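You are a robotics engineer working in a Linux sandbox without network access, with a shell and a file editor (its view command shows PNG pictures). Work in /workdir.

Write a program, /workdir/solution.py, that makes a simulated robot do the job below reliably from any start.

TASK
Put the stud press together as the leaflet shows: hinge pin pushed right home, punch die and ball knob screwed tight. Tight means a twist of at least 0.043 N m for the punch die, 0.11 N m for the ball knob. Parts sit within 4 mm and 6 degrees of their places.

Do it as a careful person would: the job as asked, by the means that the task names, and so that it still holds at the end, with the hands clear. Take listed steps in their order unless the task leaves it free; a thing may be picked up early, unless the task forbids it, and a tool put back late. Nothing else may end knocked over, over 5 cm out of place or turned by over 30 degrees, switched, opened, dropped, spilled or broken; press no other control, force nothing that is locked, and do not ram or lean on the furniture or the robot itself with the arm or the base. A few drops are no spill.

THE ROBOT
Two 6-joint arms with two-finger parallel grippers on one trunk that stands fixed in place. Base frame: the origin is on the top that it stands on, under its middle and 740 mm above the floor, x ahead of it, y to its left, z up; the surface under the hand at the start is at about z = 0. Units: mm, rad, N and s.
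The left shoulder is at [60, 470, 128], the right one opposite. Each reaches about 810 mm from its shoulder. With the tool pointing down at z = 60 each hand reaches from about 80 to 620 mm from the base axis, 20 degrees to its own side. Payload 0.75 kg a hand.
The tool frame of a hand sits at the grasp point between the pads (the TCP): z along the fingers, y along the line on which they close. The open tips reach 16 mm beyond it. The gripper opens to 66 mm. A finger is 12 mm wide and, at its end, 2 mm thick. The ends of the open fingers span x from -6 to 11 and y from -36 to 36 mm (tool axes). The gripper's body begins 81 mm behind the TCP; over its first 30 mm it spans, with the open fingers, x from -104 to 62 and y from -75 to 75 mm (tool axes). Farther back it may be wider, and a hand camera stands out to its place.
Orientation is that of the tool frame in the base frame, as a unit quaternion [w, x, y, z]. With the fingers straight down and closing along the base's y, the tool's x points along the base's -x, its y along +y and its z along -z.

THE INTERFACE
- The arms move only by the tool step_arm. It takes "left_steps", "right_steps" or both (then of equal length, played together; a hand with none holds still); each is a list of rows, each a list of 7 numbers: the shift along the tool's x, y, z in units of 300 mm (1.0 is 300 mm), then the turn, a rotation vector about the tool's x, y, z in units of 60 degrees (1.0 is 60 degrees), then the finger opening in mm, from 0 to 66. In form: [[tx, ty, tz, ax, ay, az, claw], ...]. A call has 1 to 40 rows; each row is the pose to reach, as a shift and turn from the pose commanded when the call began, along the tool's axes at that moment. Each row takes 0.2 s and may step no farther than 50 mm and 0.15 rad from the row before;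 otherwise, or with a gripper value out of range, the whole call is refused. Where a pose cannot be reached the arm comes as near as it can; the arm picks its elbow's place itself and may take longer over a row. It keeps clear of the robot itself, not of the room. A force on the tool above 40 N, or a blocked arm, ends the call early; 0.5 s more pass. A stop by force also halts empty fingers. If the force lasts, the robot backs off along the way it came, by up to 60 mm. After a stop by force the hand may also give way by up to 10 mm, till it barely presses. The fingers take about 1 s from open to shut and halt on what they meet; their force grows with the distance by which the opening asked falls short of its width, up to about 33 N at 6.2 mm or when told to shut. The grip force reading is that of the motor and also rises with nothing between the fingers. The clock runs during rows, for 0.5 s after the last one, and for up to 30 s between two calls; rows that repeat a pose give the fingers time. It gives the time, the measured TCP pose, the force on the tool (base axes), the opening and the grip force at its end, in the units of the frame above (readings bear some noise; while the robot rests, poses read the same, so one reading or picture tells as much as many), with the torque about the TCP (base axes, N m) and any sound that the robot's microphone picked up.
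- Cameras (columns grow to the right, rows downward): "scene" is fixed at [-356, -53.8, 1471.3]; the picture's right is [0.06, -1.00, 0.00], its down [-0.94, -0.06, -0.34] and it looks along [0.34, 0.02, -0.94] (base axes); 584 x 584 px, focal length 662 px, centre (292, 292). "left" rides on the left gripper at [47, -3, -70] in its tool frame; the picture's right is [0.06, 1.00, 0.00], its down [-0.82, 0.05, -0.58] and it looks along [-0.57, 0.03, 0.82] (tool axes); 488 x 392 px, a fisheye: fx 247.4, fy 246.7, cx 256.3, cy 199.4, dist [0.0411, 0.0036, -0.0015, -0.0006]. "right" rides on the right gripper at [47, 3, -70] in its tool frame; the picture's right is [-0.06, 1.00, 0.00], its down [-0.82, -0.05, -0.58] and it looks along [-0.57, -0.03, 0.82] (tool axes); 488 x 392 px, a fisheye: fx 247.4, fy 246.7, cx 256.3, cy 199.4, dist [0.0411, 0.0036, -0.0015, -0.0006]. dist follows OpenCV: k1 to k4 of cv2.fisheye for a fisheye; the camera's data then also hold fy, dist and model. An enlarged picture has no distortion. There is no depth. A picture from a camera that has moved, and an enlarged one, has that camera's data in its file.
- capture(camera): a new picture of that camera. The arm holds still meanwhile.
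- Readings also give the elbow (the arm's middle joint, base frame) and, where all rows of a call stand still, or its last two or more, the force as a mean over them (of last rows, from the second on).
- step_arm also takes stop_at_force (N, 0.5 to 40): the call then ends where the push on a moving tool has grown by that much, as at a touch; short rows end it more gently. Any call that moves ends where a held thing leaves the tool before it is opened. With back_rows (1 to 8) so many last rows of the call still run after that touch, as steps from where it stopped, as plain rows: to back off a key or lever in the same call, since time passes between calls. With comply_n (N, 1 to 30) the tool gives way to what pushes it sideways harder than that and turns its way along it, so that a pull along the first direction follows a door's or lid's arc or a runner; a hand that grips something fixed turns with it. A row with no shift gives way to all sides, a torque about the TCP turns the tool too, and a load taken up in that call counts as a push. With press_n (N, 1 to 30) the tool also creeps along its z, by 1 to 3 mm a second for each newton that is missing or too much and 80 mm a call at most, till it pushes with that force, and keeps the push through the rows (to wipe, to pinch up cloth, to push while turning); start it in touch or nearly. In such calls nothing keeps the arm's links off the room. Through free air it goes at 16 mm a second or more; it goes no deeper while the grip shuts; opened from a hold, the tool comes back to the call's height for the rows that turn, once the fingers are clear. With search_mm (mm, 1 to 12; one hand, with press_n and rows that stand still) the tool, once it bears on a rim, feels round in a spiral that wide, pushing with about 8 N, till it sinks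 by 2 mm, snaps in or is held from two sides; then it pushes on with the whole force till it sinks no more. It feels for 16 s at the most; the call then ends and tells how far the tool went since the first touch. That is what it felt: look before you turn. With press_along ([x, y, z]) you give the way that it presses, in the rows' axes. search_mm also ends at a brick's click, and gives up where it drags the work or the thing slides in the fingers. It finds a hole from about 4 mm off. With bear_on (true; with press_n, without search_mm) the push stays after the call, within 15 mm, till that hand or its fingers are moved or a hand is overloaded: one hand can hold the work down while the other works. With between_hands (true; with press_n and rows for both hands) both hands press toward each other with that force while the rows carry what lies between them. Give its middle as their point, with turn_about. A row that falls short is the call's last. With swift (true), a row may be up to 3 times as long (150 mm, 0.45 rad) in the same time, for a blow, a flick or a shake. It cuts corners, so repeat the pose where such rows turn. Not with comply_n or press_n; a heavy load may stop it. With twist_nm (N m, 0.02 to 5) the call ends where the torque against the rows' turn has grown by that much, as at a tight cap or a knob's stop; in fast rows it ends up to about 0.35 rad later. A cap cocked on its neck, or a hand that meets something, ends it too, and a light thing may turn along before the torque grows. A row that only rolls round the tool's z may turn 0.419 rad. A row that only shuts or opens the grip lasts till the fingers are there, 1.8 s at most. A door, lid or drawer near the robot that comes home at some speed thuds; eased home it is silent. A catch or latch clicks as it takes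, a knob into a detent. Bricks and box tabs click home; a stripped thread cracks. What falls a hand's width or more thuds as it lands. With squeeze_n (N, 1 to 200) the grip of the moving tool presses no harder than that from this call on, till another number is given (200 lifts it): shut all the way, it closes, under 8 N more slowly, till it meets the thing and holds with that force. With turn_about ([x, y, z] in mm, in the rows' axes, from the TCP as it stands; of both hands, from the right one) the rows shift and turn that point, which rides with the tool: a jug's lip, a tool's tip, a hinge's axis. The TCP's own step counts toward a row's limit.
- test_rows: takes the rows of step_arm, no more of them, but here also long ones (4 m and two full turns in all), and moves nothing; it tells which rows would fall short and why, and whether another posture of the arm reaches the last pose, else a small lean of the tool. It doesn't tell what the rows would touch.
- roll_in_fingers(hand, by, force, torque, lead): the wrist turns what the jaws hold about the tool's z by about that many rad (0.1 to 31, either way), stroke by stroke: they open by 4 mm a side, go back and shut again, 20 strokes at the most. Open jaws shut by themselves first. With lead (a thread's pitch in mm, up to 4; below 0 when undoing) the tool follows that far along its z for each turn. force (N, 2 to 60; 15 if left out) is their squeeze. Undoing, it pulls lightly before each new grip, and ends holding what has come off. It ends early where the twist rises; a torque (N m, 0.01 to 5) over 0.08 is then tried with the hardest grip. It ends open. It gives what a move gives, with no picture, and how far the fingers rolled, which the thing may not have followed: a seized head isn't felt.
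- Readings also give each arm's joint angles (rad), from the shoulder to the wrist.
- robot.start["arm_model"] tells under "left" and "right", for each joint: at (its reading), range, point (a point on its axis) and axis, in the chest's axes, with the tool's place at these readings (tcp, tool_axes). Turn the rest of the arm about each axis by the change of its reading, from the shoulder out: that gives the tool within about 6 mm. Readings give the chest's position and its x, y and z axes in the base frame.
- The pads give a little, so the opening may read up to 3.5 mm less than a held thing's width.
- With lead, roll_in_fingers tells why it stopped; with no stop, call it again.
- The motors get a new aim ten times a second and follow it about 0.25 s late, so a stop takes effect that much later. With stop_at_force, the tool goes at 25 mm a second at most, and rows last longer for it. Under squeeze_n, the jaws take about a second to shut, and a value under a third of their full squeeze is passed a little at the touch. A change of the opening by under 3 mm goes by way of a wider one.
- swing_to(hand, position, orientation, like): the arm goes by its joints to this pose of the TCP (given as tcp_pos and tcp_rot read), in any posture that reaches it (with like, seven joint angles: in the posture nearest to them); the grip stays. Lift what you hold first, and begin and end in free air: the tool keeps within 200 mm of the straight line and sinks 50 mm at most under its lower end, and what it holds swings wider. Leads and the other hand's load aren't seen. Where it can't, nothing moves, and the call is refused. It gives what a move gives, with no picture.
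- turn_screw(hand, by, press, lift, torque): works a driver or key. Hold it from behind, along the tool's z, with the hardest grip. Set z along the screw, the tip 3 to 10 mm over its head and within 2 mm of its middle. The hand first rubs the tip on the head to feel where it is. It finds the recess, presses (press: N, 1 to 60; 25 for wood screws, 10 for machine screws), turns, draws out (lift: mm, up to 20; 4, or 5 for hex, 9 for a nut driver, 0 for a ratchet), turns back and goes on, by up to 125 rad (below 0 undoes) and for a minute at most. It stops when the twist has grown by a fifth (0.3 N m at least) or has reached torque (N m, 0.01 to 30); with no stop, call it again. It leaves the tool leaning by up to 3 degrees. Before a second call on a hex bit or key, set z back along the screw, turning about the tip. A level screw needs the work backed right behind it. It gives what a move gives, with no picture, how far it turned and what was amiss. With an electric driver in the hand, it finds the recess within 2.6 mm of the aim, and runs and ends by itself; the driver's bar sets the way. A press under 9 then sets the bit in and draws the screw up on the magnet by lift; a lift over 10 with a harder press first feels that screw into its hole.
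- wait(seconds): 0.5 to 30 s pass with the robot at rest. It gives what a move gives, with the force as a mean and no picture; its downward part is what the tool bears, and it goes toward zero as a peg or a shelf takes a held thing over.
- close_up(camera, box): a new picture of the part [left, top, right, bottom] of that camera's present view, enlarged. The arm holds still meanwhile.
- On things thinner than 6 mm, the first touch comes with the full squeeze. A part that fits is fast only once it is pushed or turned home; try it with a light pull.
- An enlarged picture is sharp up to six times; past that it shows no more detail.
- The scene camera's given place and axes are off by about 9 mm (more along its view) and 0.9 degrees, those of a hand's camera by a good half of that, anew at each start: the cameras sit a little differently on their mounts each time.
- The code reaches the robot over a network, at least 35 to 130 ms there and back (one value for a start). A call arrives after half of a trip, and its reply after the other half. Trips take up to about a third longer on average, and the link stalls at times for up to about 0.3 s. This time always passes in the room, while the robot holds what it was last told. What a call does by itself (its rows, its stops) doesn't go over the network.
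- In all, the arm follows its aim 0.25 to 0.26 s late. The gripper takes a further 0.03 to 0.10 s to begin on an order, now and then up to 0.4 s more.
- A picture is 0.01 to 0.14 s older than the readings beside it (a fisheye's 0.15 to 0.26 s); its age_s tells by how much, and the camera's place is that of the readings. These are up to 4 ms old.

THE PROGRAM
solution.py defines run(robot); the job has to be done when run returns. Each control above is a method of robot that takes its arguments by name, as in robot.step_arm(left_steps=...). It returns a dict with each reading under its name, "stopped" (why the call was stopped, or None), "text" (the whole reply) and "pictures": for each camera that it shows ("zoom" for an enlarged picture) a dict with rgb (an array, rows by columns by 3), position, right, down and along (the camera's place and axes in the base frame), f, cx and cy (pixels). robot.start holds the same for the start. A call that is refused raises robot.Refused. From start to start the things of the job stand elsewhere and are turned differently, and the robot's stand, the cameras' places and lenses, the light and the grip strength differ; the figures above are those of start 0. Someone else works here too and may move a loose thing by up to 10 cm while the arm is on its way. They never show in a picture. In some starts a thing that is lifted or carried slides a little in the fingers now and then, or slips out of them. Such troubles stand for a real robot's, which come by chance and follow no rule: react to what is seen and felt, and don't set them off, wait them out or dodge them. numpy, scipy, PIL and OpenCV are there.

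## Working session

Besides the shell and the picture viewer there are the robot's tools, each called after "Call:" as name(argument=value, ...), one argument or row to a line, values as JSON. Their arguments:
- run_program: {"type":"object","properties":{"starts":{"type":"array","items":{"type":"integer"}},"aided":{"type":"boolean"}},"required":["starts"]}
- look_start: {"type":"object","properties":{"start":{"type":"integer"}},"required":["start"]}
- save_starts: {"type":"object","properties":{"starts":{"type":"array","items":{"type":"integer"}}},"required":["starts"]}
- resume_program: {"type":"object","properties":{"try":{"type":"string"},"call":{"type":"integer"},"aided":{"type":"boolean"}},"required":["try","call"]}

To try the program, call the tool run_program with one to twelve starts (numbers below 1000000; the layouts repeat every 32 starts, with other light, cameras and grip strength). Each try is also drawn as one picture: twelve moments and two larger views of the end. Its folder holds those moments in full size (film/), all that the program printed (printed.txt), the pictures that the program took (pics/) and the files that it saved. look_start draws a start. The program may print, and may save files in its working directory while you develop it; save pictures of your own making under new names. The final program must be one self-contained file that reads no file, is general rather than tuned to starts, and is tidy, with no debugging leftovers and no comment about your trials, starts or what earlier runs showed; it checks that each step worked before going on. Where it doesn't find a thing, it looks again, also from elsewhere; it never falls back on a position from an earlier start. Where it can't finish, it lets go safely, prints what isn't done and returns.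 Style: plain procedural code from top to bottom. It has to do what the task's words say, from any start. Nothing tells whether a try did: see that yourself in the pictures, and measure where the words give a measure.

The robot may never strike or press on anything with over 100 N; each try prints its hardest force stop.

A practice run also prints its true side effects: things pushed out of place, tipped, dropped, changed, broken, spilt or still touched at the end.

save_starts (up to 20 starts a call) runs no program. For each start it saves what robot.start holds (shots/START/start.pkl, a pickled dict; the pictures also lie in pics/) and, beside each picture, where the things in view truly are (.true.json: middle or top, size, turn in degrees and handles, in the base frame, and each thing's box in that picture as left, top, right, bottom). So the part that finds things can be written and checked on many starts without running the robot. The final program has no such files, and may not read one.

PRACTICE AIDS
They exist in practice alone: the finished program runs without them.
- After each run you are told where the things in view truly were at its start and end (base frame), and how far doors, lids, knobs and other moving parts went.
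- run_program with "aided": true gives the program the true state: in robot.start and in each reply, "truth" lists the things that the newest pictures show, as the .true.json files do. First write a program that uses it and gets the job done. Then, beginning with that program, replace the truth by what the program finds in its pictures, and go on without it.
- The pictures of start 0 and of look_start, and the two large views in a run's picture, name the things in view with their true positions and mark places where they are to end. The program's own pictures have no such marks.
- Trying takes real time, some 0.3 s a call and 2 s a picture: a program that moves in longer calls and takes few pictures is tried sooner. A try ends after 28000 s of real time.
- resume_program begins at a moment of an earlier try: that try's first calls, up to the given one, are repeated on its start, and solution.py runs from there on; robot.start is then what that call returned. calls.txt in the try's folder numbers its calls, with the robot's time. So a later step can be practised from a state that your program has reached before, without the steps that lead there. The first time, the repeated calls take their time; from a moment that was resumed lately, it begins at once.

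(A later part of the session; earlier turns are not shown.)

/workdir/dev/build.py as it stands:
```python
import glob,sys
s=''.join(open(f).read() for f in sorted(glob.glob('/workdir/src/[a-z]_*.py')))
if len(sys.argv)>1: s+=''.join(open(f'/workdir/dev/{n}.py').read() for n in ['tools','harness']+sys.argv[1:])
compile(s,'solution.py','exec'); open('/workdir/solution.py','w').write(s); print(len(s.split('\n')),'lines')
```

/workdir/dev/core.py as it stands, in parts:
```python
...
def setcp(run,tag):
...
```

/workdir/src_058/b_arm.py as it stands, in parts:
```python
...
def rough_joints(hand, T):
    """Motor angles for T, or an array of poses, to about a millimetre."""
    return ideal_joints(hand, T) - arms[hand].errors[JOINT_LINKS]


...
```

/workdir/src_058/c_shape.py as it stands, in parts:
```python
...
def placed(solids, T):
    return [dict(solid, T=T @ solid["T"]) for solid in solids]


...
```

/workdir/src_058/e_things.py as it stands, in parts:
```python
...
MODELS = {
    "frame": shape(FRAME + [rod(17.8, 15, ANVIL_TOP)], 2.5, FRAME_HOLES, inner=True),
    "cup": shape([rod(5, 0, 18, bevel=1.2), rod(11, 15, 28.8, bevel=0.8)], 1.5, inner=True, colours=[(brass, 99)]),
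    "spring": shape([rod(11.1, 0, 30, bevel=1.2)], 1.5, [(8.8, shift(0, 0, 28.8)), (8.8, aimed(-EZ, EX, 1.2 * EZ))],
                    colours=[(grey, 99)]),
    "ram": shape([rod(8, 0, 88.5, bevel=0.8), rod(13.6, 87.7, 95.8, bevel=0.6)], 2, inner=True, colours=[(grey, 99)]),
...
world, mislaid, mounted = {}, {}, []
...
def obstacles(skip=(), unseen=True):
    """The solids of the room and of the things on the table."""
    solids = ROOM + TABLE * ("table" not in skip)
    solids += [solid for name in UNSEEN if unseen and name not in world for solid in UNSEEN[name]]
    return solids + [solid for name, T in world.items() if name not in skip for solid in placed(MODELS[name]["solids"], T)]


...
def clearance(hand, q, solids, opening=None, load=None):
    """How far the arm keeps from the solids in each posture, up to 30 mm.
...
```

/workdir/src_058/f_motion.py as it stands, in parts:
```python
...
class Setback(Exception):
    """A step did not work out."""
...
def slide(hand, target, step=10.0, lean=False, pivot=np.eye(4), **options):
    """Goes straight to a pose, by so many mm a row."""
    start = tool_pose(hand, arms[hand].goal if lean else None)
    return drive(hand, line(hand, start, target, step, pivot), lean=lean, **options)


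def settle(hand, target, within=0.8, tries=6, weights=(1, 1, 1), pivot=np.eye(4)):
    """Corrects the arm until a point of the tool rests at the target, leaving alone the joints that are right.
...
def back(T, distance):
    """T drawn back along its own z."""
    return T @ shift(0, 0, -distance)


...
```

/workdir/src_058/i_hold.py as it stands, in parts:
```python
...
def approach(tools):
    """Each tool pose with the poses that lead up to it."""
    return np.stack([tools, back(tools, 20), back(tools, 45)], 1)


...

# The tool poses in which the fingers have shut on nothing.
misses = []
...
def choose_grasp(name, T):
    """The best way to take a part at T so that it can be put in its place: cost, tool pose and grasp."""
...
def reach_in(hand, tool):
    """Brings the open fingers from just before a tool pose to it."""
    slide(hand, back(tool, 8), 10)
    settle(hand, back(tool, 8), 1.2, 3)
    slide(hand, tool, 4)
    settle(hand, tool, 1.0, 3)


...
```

```bash
cd /workdir; sed -n 78,100p src/j_frame.py; sed -n 272,296p src/l_steps.py; sed -n 424,438p src/l_steps.py; grep -n "def clear_hands" -A32 src/*.py; head -50 dev/all.py; ls shots | tr '\n' ' '; nproc; ls -t /tmp/*.py | head
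```

```text
    park(hand)


def drag_frame(way):
    """Slides the frame by its anvil, low enough not to tip it."""
    tools = (world["frame"] @ SPINS[:, None] @ back(across(27, [-45, -55]), 9)).reshape(-1, 4, 4)
    costs = {}
    for hand in HANDS:
        costs[hand] = rate_poses(hand, approach(tools), surroundings(hand), 56, want=8, need=0.5)
        costs[hand] += rate_poses(hand, approach(moved(tools, *way)), surroundings(hand, ["frame"]), 56, need=3)
        costs[hand] += 0.2 * np.abs(tools[:, :3, 1] @ way)
    hand = min(HANDS, key=lambda side: costs[side].min())
    tool = tools[go_to_best(hand, back(tools, 45), costs[hand], opening=56)]
    arms[hand].wide, arms[hand].way_out = 56, back(tool, 45)
    settle(hand, back(tool, 45), 2.5, 2)
    reach_in(hand, tool)
    drive(hand, [], 0, rest=1, squeeze_n=200)
    start, force = tool_pose(hand), 10.0
    for _ in range(12):
        here = tool_pose(hand)
        left = way - (here - start)[:3, 3] * (1, 1, 0)
        if norm(left) < 6 or force > 30 or arms[hand].gap < 30:
            break
        post_watch(hand)
        line_up(hand, 13, (place[:3, 3] - 14 * EZ, 38))
    turner = other(hand)
    tools = world["ram"] @ SPINS @ back(across(92, 0), 6)
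    leaning = turn(unit(np.cross(tools[0, :3, 3] - SHOULDER[turner], EZ)), 10 * DEG)
    leaning = pose(leaning[:3, :3] @ tools[:, :3, :3], tools[:, :3, 3])
    cost = rate_poses(turner, approach(leaning), surroundings(turner, ["ram"]), 40, want=8, need=0.5)
    best = np.argmin(cost + np.abs(rough_joints(turner, tools)[:, 5]))
    tool = last_look(turner, "ram", leaning[best], 40)[1] @ inv(world["ram"]) @ tools[best]
    if not engaged:
        slide(hand, tool_for(hand, place, 4), 2)
        hover(hand, place, 4)
        for radius in (1.2, 2, 2.8, 3.6, None):
            if radius is None or off_place("punch", held_pose(hand))[0] > 3.5:
                raise Setback("the punch does not go in")
            if ram_lift(turner) < 2.5:
                break
            circle(hand, tool_for(hand, place, 4), EZ, radius)
    slide(hand, moved(tool_pose(hand), z=gap_left(hand) + 1), 2)
    arms[turner].wide, arms[turner].way_out = 40, tool_pose(turner)
    reach_in(turner, moved(tool, z=2))
    arms[hand].held, arms[hand].way_out = None, back(tool_pose(hand), 40)
    world["punch"] = place
    start = moved(tool, z=2) @ turn(EZ, -2.6 - arms[turner].q[5])
    screw_home(turner, start, squeeze=200, twist=0.12, within=5.5, plenty=30)
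    wrist = rough_joints(hand, tools)[:, 5]
    return tools[np.argmin(np.where(wrist > -2.9, wrist, np.inf))]


def reach_for_knob(hand):
    """Puts the open fingers round the knob on its stud. Returns the tool pose."""
    park(other(hand))
    tool, _ = last_look(hand, "knob", knob_stroke(hand, apply(world["knob"], 3 * EZ)), 46)
    arms[hand].wide, arms[hand].way_out = 46, back(tool, 45)
    reach_in(hand, tool)
    return tool


def swing_straight(hand):
    """Swings the lever by its knob, about the hinge, into the frame's middle plane."""
src/k_fetch.py:243:def clear_hands():
src/k_fetch.py-244-    """Backs both hands out of the work, puts down what they hold and parks them."""
src/k_fetch.py-245-    for hand, arm in arms.items():
src/k_fetch.py-246-        if not arm.held:
src/k_fetch.py-247-            set_fingers(hand, max(arm.opening, arm.wide))
src/k_fetch.py-248-        withdraw(hand)
src/k_fetch.py-249-    for hand in sorted(HANDS, key=lambda side: bool(arms[side].held)):
src/k_fetch.py-250-        if arms[hand].held:
src/k_fetch.py-251-            places, prices = stations(arms[hand].held, hand)
src/k_fetch.py-252-            origin = arms[hand].origin
src/k_fetch.py-253-            if arms[hand].held != "knob" and off_place(arms[hand].held, origin)[0] > 25:
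src/k_fetch.py-254-                places, prices = np.array([origin, *places]), np.append(prices.min(initial=50) - 1, prices)
src/k_fetch.py-255-            put_down(hand, places, prices)
src/k_fetch.py-256-        park(hand)
def run(robot): whole(robot)
0 1 10 11 12 13 14 15 2 3 4 5 6 7 8 9 2
/tmp/a.py
/tmp/pd2.py
/tmp/e3.py
/tmp/sg.py
/tmp/tr.py
/tmp/gp.py
/tmp/e2.py
/tmp/wide2.py
/tmp/e1.py
/tmp/wide.py
```

```bash
cd /workdir; cat $(ls -t /tmp/*.py | head -1); echo ------; sed -n 1,130p src/k_fetch.py
```

```text
exec(open('/workdir/dev/core.py').read())
setcp('059_start330','frame')
d=json.load(open('/workdir/runs/058_start330/pics/105_zoom.json')); print(list(d))
a=arms['left']
C=pose(np.stack([d['right'],d['down'],d['along']],1),d['position'])
# zoom axes differ from the camera's: aim the grasp by position only
best=[]
for g in PARTS['cup'].fitting:
    tools=world['cup']@SPINS@g.pose
    for T in tools:
        q=rough_joints('left',back(T,45)); cam=(ideal_pose('left',q)@a.mount)[:3,3]
        best.append((norm(cam-C[:3,3]),T,g))
best.sort(key=lambda x:x[0])
for dist,T,g in best[:2]:
    print(round(dist,1),T.round(2),'cost',rate_poses('left',approach(T[None]),obstacles(['cup']),g.opening,want=8,need=.5))
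    for b in (45,35,25,15,8,0):
        q=rough_joints('left',back(T,b))
        print(b,q.round(2),'room',joint_room('left',q).round(2),'cam',(back(T,b)@mount_pose('left'))[:3,3].round(),{n:round(float(clearance('left',q,placed(MODELS[n]['solids'],world[n]),g.opening)[0]),1) for n in ('ram','punch','spring','die tray','frame')},'room',clearance('left',q,ROOM,g.opening).round(1),'elbow/wrist',[p.round() for p in arm_points('left',q)[:2]])
print(world['ram'][:3,3],mount_pose('left').round(2))
print([round(x,1) for x in rate_poses('left',approach(world['cup']@SPINS@PARTS['cup'].fitting[0].pose),obstacles(['cup']),36,want=8,need=.5)])
------


# ---------------------------------------------------------------- fetching the parts

# From how high, in degrees, some parts are best seen at their places.
VIEW_RISE = {"spring": (35, 55), "punch": (5, 30)}

# Where the lever may pass from hand to hand, and how the left hand then holds it.
MEETINGS = pose(p=[(260, -130, 330), (220, -170, 310), (290, -90, 340)])
EDGE_GRASPS = grasps_at([aimed(EY, side * EX, (54, 0, 0)) for side in (-1, 1)], 10, (0,), (24,))

# How the lever can lie on the two rails of its tray: either way round, and either face up.
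LEVER_BEDS = (shift(15, 0, 23) @ turn(EZ, [[0], [np.pi]]) @ turn(EX, [0, np.pi]) @ shift(-89.7, -24.6, 0)).reshape(-1, 4, 4)


def off_place(name, T):
    """How far a part at T is from its place: sideways, along its way there, and in tilt."""
    T = inv(place_of(name)) @ T
    if name == "lever":
        return norm(T[[0, 2], 3]), T[1, 3], norm(rotvec(T))
    return norm(T[:2, 3]), T[2, 3], np.arccos(np.clip(T[2, 2], -1, 1))


def in_place(name, short=2.5):
    """Tells whether a part was last seen at its place, or at most so far short of it."""
    aside, gap, tilt = off_place(name, world[name]) if name in world else (np.inf,) * 3
    return aside < {"spring": 4, "pin": 4, "knob": 7}.get(name, 2.5) and -3.5 < gap < short and tilt < 6 * DEG


def inspect(name, T):
    """Looks closely for a part at its place or on its way in near T. Notes its pose, and tells whether it was there."""
    hand = PARTS[name].hand
    park(other(hand))
    views = two_views(hand, name, place_of(name), 25, VIEW_RISE.get(name, (15, 60)))
    anchors, place, gap = anchors_for(name, views), place_of(name), np.clip(off_place(name, T)[1], 0, 40)
    span, gap, tilt = (8, max(gap, 9), 0.002) if name == "knob" else (4, gap, 0.03)
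    doubt, shifts = np.diag([2.5] * 3 + [tilt] * 3) ** 2, grid(span, 1.3, place, (-1, 0, 1) if name == "pin" else range(-3, 4))
    sways = SWAYS if name == "lever" else SWAYS[:1]
    fits = [home_in(name, views, place @ drawn_back(name, start) @ sways, shifts, doubt, *anchors)
            for start in (np.arange(0, gap + 7, 2.5) if name == "pin" else np.arange(0, gap + 4, 6))]
    T, share = max(fits, key=lambda fit: fit[1])
    if share > min(SURE[name], 0.5):
        world[name] = T
    return share > min(SURE[name], 0.5)


def locate(name):
    """Makes sure where a part is, and searches for it if it has gone."""
    T = world[name] if name in world else mislaid[name]
    aside, gap, _ = off_place(name, T)
    if aside < 20 and -15 < gap < max(PARTS[name].gaps) + 15 and (inspect(name, T) or inspect(name, T)):
        return
    edges = MODELS[name]["edges"]
    resting_there = np.min(distance_to(obstacles([name], False), apply(T, edges[:, :3]), 30) - edges[:, 12]) < 7
    if not (resting_there and any(look_closely(name, T) for _ in range(2))):
        forget(name)
        seek(nearer_hand(T[:3, 3]), [name], T[:3, 3] * (1, 1, 0), anyhow=True)


def free_spots(name, hand, avoid):
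    """Spots on the table with room round them, within reach of this hand and of the part's own."""
    spots = np.stack(np.meshgrid(np.arange(0, 400, 15), np.arange(-400, 400, 15), 10.0), -1).reshape(-1, 3)
    room = distance_to(obstacles([name, "table"]), spots, 200)
    if len(avoid):
        room = np.minimum(room, norm(spots[:, None] - avoid[::7]).min(1))
    room -= min(MODELS[name]["radius"], 90)
    cost = 30 * ramp(room, 70, 0) ** 2
    for side in (hand, PARTS[name].hand):
        far = norm(spots[:, :2] - SHOULDER[side][:2])
        cost += 30 * ramp(far, 420, 680) ** 2 + 20 * ramp(far, 290, 150)
    chosen = []
    for i in np.argsort(cost):
        if room[i] > 15 and len(chosen) < 4 and all(norm(spots[i] - spots[k]) > 70 for k in chosen):
            chosen.append(i)
    return spots[chosen] * (1, 1, 0), cost[chosen]


def free_beds(avoid):
    """The poses in which the lever has room on its tray."""
    beds = []
    for T in world["lever tray"] @ LEVER_BEDS:
        rim = apply(T, MODELS["lever"]["edges"][::5, :3])
        if distance_to(obstacles(["lever", "lever tray"]), rim, 20).min() > 5 and all(norm(rim - p).min() > 40 for p in avoid):
            beds.append(T)
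    return beds


def stations(name, hand, avoid=(), perch=False):
    """Poses in which a part can be put down, and how hard it is to take it from each for its place.

    With `perch`, the punch may stand on the ram's head, where a level hand can get at it.
    """
    yaws = turn(EZ, np.arange(0, 360, 45) * DEG)
    if name == "knob":
        rests = [(np.eye(4), 0)] + [(T @ turn(EY, tilt * DEG), tilt) for tilt in (20, 45, 90) for T in yaws[::2]]
        rests = [(moved(T, z=16), price) for T, price in rests]
    elif name in ("lever", "pin"):
        rests = [(T @ rest, 0) for rest in RESTS[name][0][:1] + FALLEN[name][:1] for T in yaws]
    else:
        rests = [(T @ FALLEN[name][0], 10) for T in yaws] + [(RESTS[name][0][0], 0)] * (name != "cup")
    found = [(moved(T, *spot_), price + 0.3 * cost) for spot_, cost in zip(*free_spots(name, hand, avoid)) for T, price in rests]
    if name == "lever":
        found += [(T, 0) for T in free_beds(avoid)]
    if perch and name == "punch" and "ram" in mounted:
        found.append((world["ram"] @ shift(0, 0, 95.8) @ RESTS[name][0][0], -5))
    part = PARTS[name]
    usual = [grasp for grasp in part.fitting if grasp.opening == part.fitting[0].opening][::-2][:6]
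    taking = [min(rate_grasp(part.hand, name, T, grasp)[0] for grasp in usual) for T, _ in found]
    return np.array([T for T, _ in found]), np.array([price for _, price in found]) + np.minimum(taking, 90)


def rate_stations(hand, name, grip, opening, places, prices):
    """The tool poses that put a part, held so, down at one of the stations, and the cost of each."""
    solids = surroundings(hand, [name, other(hand)])
    for count, rise in ((14, 0), (14, 3.5), (14, 7), (60, 3.5)):
        best = np.argsort(prices)[:count]
        tools = moved(places[best, None] @ spins_of(name) @ inv(grip), z=rise).reshape(-1, 4, 4)
        ways = np.stack([tools, moved(tools, z=25), back(tools, 40)], 1)
        cost = rate_poses(hand, ways, solids, opening, want=8, need=-1.5)
        if np.isfinite(cost).any():
            break
    return tools, cost + 5 * rise + np.repeat(prices[best], len(spins_of(name)))


def put_down(hand, places, prices):
    """Sets the held part down at the best of the stations."""
    arm = arms[hand]
    tools, cost = rate_stations(hand, arm.held, arm.grip, arm.wide, places, prices)
    tool = tools[go_to_best(hand, moved(tools, z=25), cost)]
    arm.way_out = moved(tool, z=25)
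```

```bash
cd /workdir; cat dev/core.py | head -40; ls runs/059_start330 runs/057_start224 | head -50; ls runs/05[4567]*/*frame*.pkl 2>/dev/null | wc -l
python3 - <<'E'
import re
p='/workdir/src/i_hold.py'
s=open(p).read()
s=s.replace("""    return np.stack([tools, back(tools, 20), back(tools, 45)], 1)
""","""    return np.stack([back(tools, gap) for gap in (0, 10, 20, 32, 45)], 1)
""")
s=s.replace("""    slide(hand, back(tool, 8), 10)
    settle(hand, back(tool, 8), 1.2, 3)
    slide(hand, tool, 4)
    settle(hand, tool, 1.0, 3)
""","""    for target, step, within in ((back(tool, 8), 10, 1.2), (tool, 4, 1.0)):
        if slide(hand, target, step)["stopped"]:
            misses.append(tool)
            raise Setback(f"the {hand} hand has met something on its way in")
        settle(hand, target, within, 3)
""")
s=s.replace("# The tool poses in which the fingers have shut on nothing.","# The tool poses that the hand could not get to, or in which the fingers have shut on nothing.")
open(p,'w').write(s)
E
diff -r src src_058; grep -n "def back" -A4 src/a_math.py src/*.py | head -12
```

```text
import glob,pickle,sys,time,os,json
for _f in sorted(glob.glob('/workdir/src/[a-z]_*.py')): exec(compile(open(_f).read(),_f,'exec'))
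exec(open('/workdir/dev/tools.py').read())
def load(run,n=None,state=True):
    if n is None: return [load(run,int(f[-8:-4]),False) for f in sorted(glob.glob(f'/workdir/runs/{run}/views/*.pkl'))]
    v=pickle.load(open(f'/workdir/runs/{run}/views/{n:04d}.pkl','rb')); v['raw']=v['rgb']; v['rgb']=balanced(v['rgb'],list(v['arms'][v['hand']].get('greens',[])))
    if state: setstate(v)
    return v
def setstate(v):
    for h in HANDS: vars(arms[h]).update(v['arms'][h])
    world.clear(); world.update(v['world'])
def setcp(run,tag):
    d=pickle.load(open(f'/workdir/runs/{run}/cp_{tag}.pkl','rb'))
    for h in HANDS: vars(arms[h]).update(d['arms'][h])
    world.clear(); world.update(d['world']); vars(survey).update(d['survey']); mounted[:]=d.get('mounted',[])
    if 'job' in globals(): vars(job).update(d['job'])
    if int(run[:3])<=15:
        for g in survey.sightings: g['pose']=g['pose']@shift(0,0,-1.8)
        adjust()
    return d
def tframe(v): t=v['truth']['frame']; return standing(*t['centre'][:2],0,(t['yaw']-90)*DEG)@inv(FRAME_MIDDLE)
def label(im,t): cv2.putText(im,str(t),(4,16),0,0.55,(0,255,255),2); return im
def logged(run):
    V={v['n']:v for v in load(run)}; out={}
    for l in open(f'/workdir/runs/{run}/log.txt'):
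        w=l.split()
        if len(w)>3 and w[3]=='sweep': out.setdefault(w[2],[]).append(V[int(w[0][1:])])
        if len(w)>3 and w[2]=='close': out.setdefault(w[3],[]).append(V[int(w[0][1:])])
    return out
def pic(v,sc=1,t=''): return label(cv2.resize(np.clip(v['rgb'],0,255).astype(np.uint8)[...,::-1].copy(),None,fx=sc,fy=sc,interpolation=cv2.INTER_AREA),t)
runs/057_start224:
calls.txt
cp_cup.pkl
cp_frame.pkl
cp_knob.pkl
cp_lever.pkl
cp_pin.pkl
cp_punch.pkl
cp_ram.pkl
cp_seen.pkl
cp_spring.pkl
film
film.png
fits
lens.pkl
log.txt
moves.pkl
pics
printed.txt
settle.txt
solution.py
views

runs/059_start330:
calls.txt
cp_frame.pkl
cp_seen.pkl
film
film.png
fits
lens.pkl
log.txt
moves.pkl
pics
printed.txt
settle.txt
solution.py
views
36
diff -r src/i_hold.py src_058/i_hold.py
96c96
<     return np.stack([back(tools, gap) for gap in (0, 10, 20, 32, 45)], 1)
---
>     return np.stack([tools, back(tools, 20), back(tools, 45)], 1)
109c109
< # The tool poses that the hand could not get to, or in which the fingers have shut on nothing.
---
> # The tool poses in which the fingers have shut on nothing.
153,157c153,156
<     for target, step, within in ((back(tool, 8), 10, 1.2), (tool, 4, 1.0)):
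<         if slide(hand, target, step)["stopped"]:
<             misses.append(tool)
<             raise Setback(f"the {hand} hand has met something on its way in")
<         settle(hand, target, within, 3)
---
>     slide(hand, back(tool, 8), 10)
>     settle(hand, back(tool, 8), 1.2, 3)
>     slide(hand, tool, 4)
>     settle(hand, tool, 1.0, 3)
src/f_motion.py:244:def back(T, distance):
src/f_motion.py-245-    """T drawn back along its own z."""
src/f_motion.py-246-    return T @ shift(0, 0, -distance)
src/f_motion.py-247-
src/f_motion.py-248-
```

```bash
cd /workdir; cat > /tmp/cmpg.py <<'E'
import sys
exec(open('/workdir/dev/core.py').read())
new=approach
def old(tools): return np.stack([tools, back(tools, 20), back(tools, 45)], 1)
runs=sorted({p.split('/')[3] for p in glob.glob('/workdir/runs/05[679]_*/cp_frame.pkl')})[int(sys.argv[1])::2]
t0=time.time()
for run in runs:
    out=[]
    for tag,name in (('frame','cup'),('cup','spring'),('spring','ram'),('ram','punch'),('punch','lever'),('punch','pin'),('pin','knob')):
        try: setcp(run,tag)
        except Exception as e: continue
        if name not in world: continue
        r=[]
        for f in (old,new):
            approach=f
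            c,t,g=choose_grasp(name,world[name]); r.append((c,t))
        if abs(min(r[0][0],999)-min(r[1][0],999))>0.5: out.append(f"{name} {r[0][0]:.1f}->{r[1][0]:.1f}")
    print(run,round(time.time()-t0),out,flush=True)
    if time.time()-t0>200: break
E
export OMP_NUM_THREADS=1 OPENBLAS_NUM_THREADS=1; (timeout 260 python3 /tmp/cmpg.py 0 > /tmp/c0.txt 2>&1 &) ; timeout 260 python3 /tmp/cmpg.py 1 > /tmp/c1.txt 2>&1; sleep 5; cat /tmp/c0.txt /tmp/c1.txt
```

```text
056_start224 1 []
056_start227 3 []
056_start234 5 []
056_start245 6 []
056_start247 8 []
056_start249 10 []
057_start224 12 []
057_start247 14 []
057_start270 16 []
057_start282 18 []
057_start286 20 []
057_start289 21 []
059_start330 21 []
056_start225 2 []
056_start230 3 []
056_start243 5 []
056_start246 7 []
056_start248 9 []
056_start30 11 []
057_start230 12 []
057_start263 14 []
057_start277 16 []
057_start285 18 []
057_start287 20 []
057_start46 20 []
```

```bash
cd /workdir; cat > /tmp/cmp330.py <<'E'
exec(open('/workdir/dev/core.py').read())
new=approach
def old(tools): return np.stack([tools, back(tools, 20), back(tools, 45)], 1)
setcp('059_start330','frame')
for f in (old,new):
    approach=f
    c,t,g=choose_grasp('cup',world['cup'])
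    print(f.__name__,round(c,1),t[:3].round(2).tolist(),g.opening)
    print([round(float(clearance('left',rough_joints('left',back(t,b)),obstacles(['cup']),g.opening)[0]),1) for b in range(0,46,5)])
    print([round(float(clearance('left',rough_joints('left',back(t,b)),placed(MODELS['ram']['solids'],world['ram']),g.opening)[0]),1) for b in range(0,46,5)])
E
python3 /tmp/cmp330.py; python3 /tmp/a.py 2>&1 | cut -c1-260 | head -40; grep -n "def fetch" -A28 src/k_fetch.py;  grep -n "def stage" -A32 src/k_fetch.py
```

```text
old 26.0 [[-0.6, -0.35, 0.72, 143.6], [-0.23, 0.93, 0.27, 247.34], [-0.77, 0.0, -0.64, 63.13]] 36
[1.5, 4.7, 7.9, 11.1, 14.3, 17.5, 20.0, 20.5, 21.4, 20.1]
[20.7, 21.2, 22.2, 21.5, 20.6, 20.0, 20.0, 20.5, 21.4, 20.1]
approach 26.0 [[-0.6, -0.35, 0.72, 143.6], [-0.23, 0.93, 0.27, 247.34], [-0.77, 0.0, -0.64, 63.13]] 36
[1.5, 4.7, 7.9, 11.1, 14.3, 17.5, 20.0, 20.5, 21.4, 20.1]
[20.7, 21.2, 22.2, 21.5, 20.6, 20.0, 20.0, 20.5, 21.4, 20.1]
['position', 'right', 'down', 'along', 'f', 'cx', 'cy', 'age_s']
2.7 [[ -0.55  -0.51   0.66 144.24]
 [ -0.33   0.86   0.39 246.02]
 [ -0.77   0.    -0.64  63.13]
 [  0.     0.     0.     1.  ]] cost [inf]
45 [-1.78  0.14  2.14  0.47  1.55 -2.55] room 0.4 cam [ 48. 180.  98.] {'ram': 3.4, 'punch': 30.0, 'spring': 27.2, 'die tray': 30.0, 'frame': 30.0} room [30.] elbow/wrist [array([ 39., 372., 417.]), array([ -8., 149., 222.])]
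35 [-1.76  0.14  2.17  0.48  1.52 -2.55] room 0.4 cam [ 55. 184.  92.] {'ram': -1.1, 'punch': 30.0, 'spring': 23.7, 'die tray': 23.9, 'frame': 30.0} room [30.] elbow/wrist [array([ 41., 371., 417.]), array([ -1., 153., 216.])]
25 [-1.74  0.14  2.19  0.49  1.49 -2.56] room 0.39 cam [ 61. 188.  86.] {'ram': -1.1, 'punch': 30.0, 'spring': 20.6, 'die tray': 17.5, 'frame': 30.0} room [30.] elbow/wrist [array([ 43., 370., 417.]), array([  5., 157., 209.])]
15 [-1.73  0.14  2.22  0.51  1.46 -2.57] room 0.38 cam [ 68. 192.  79.] {'ram': 3.1, 'punch': 30.0, 'spring': 17.2, 'die tray': 11.1, 'frame': 30.0} room [30.] elbow/wrist [array([ 44., 369., 416.]), array([ 12., 161., 203.])]
8 [-1.71  0.15  2.24  0.52  1.44 -2.57] room 0.38 cam [ 72. 194.  75.] {'ram': 7.0, 'punch': 30.0, 'spring': 15.1, 'die tray': 6.6, 'frame': 30.0} room [30.] elbow/wrist [array([ 45., 368., 416.]), array([ 16., 164., 198.])]
0 [-1.7   0.15  2.26  0.53  1.41 -2.58] room 0.37 cam [ 78. 197.  69.] {'ram': 12.6, 'punch': 30.0, 'spring': 12.7, 'die tray': 1.5, 'frame': 30.0} room [30.] elbow/wrist [array([ 47., 367., 416.]), array([ 21., 167., 193.])]
13.5 [[ -0.49  -0.51   0.7  143.74]
 [ -0.29   0.86   0.42 245.72]
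 [ -0.82   0.    -0.57  62.37]
 [  0.     0.     0.     1.  ]] cost [inf]
45 [-1.81  0.2   2.12  0.5   1.6  -2.59] room 0.36 cam [ 45. 178.  87.] {'ram': -3.1, 'punch': 30.0, 'spring': 26.8, 'die tray': 27.1, 'frame': 30.0} room [30.] elbow/wrist [array([ 32., 354., 410.]), array([-19., 142., 205.])]
35 [-1.79  0.2   2.15  0.51  1.57 -2.6 ] room 0.35 cam [ 52. 182.  82.] {'ram': -4.3, 'punch': 30.0, 'spring': 23.6, 'die tray': 21.4, 'frame': 30.0} room [30.] elbow/wrist [array([ 34., 354., 410.]), array([-12., 146., 199.])]
25 [-1.77  0.2   2.17  0.52  1.54 -2.6 ] room 0.35 cam [ 59. 186.  76.] {'ram': -2.2, 'punch': 30.0, 'spring': 20.5, 'die tray': 15.7, 'frame': 30.0} room [30.] elbow/wrist [array([ 36., 353., 410.]), array([ -5., 150., 193.])]
15 [-1.75  0.2   2.2   0.53  1.51 -2.61] room 0.34 cam [ 66. 191.  70.] {'ram': 3.6, 'punch': 30.0, 'spring': 17.4, 'die tray': 9.9, 'frame': 30.0} room [30.] elbow/wrist [array([ 38., 353., 410.]), array([  2., 155., 187.])]
8 [-1.74  0.21  2.22  0.54  1.49 -2.62] room 0.33 cam [ 71. 194.  66.] {'ram': 8.8, 'punch': 30.0, 'spring': 15.1, 'die tray': 5.9, 'frame': 30.0} room [30.] elbow/wrist [array([ 40., 352., 409.]), array([  6., 158., 183.])]
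0 [-1.73  0.21  2.24  0.56  1.47 -2.62] room 0.33 cam [ 77. 197.  62.] {'ram': 9.6, 'punch': 30.0, 'spring': 12.5, 'die tray': 1.3, 'frame': 30.0} room [30.] elbow/wrist [array([ 41., 351., 409.]), array([ 12., 161., 179.])]
[ 43.38 159.04  -0.85] [[  0.06  -0.81  -0.58  47.95]
 [  1.     0.05   0.03  -7.74]
 [  0.    -0.58   0.82 -66.9 ]
 [  0.     0.     0.     1.  ]]
[np.float64(16.0), np.float64(16.0), np.float64(16.0), np.float64(inf), np.float64(inf), np.float64(inf), np.float64(inf), np.float64(inf), np.float64(23.1), np.float64(inf), np.float64(inf), np.float64(inf), np.float64(inf), np.float64(inf), np.float64(27.1),
231:def fetch(name):
232-    """Takes up a part that has just been located, so that it can be put in its place. Tells in which hand."""
233-    hand = PARTS[name].hand
234-    tool, grasp = stage(name)
235-    park(other(hand))
236-    take(hand, name, tool, grasp)
237-    lift(hand)
238-    if wrong_face(name, grasp):
239-        turn_lever_over()
240-    return hand
241-
242-
243-def clear_hands():
244-    """Backs both hands out of the work, puts down what they hold and parks them."""
245-    for hand, arm in arms.items():
246-        if not arm.held:
247-            set_fingers(hand, max(arm.opening, arm.wide))
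248-        withdraw(hand)
249-    for hand in sorted(HANDS, key=lambda side: bool(arms[side].held)):
250-        if arms[hand].held:
251-            places, prices = stations(arms[hand].held, hand)
252-            origin = arms[hand].origin
253-            if arms[hand].held != "knob" and off_place(arms[hand].held, origin)[0] > 25:
254-                places, prices = np.array([origin, *places]), np.append(prices.min(initial=50) - 1, prices)
255-            put_down(hand, places, prices)
256-        park(hand)
189:def stage(name):
190-    """Sees to it that a part, just located, lies where it can be taken for its place. Returns tool pose and grasp."""
191-    for limit in [42, 55] * (name != "lever") + [np.inf] * 3:
192-        cost, tool, grasp = choose_grasp(name, world[name])
193-        if cost < limit:
194-            return tool, grasp
195-        if not restage(name):
196-            if np.isfinite(cost):
197-                return tool, grasp
198-            make_room(name)
199-    raise Setback(f"the {name} could not be laid ready")
200-
201-
202-def pass_lever(giver, grasps, look):
203-    """Holds the lever out level, and lets the other hand take it by the handiest of the grasps."""
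204-    taker, arm = other(giver), arms[giver]
205-    park(taker)
206-    poses = (MEETINGS[:, None, None] @ SPINS[:, None] @ turn(EX, [0, np.pi]) @ shift(-87, -16, 0)).reshape(-1, 4, 4)
207-    costs = np.array([rate_poses(taker, approach(poses @ grasp.pose), obstacles(), grasp.opening) for grasp in grasps])
208-    tools = poses @ inv(arm.grip)
209-    best = go_to_best(giver, tools, costs.min(0) + rate_poses(giver, tools[:, None], obstacles(), load=load_of(giver)))
210-    settle(giver, tools[best], 2, 3)
211-    grasp, world["lever"] = grasps[costs[:, best].argmin()], held_pose(giver)
212-    tool = world["lever"] @ grasp.pose
213-    if look:
214-        take(taker, "lever", tool, grasp)
215-    else:
216-        travel(taker, back(tool, 45), opening=grasp.opening)
217-        close_on(taker, "lever", tool, grasp)
218-    arm.held, arms[taker].origin = None, arm.origin
219-    let_go(giver)
220-
221-
```

```bash
cd /workdir; python3 dev/build.py && python3 -m py_compile solution.py && cp -r src src_060 && cp solution.py final_060.py.txt; diff solution.py final_058.py.txt
```

```text
2935 lines
1785c1785
<     return np.stack([back(tools, gap) for gap in (0, 10, 20, 32, 45)], 1)
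---
>     return np.stack([tools, back(tools, 20), back(tools, 45)], 1)
1798c1798
< # The tool poses that the hand could not get to, or in which the fingers have shut on nothing.
---
> # The tool poses in which the fingers have shut on nothing.
1842,1846c1842,1845
<     for target, step, within in ((back(tool, 8), 10, 1.2), (tool, 4, 1.0)):
<         if slide(hand, target, step)["stopped"]:
<             misses.append(tool)
<             raise Setback(f"the {hand} hand has met something on its way in")
<         settle(hand, target, within, 3)
---
>     slide(hand, back(tool, 8), 10)
>     settle(hand, back(tool, 8), 1.2, 3)
>     slide(hand, tool, 4)
>     settle(hand, tool, 1.0, 3)
```

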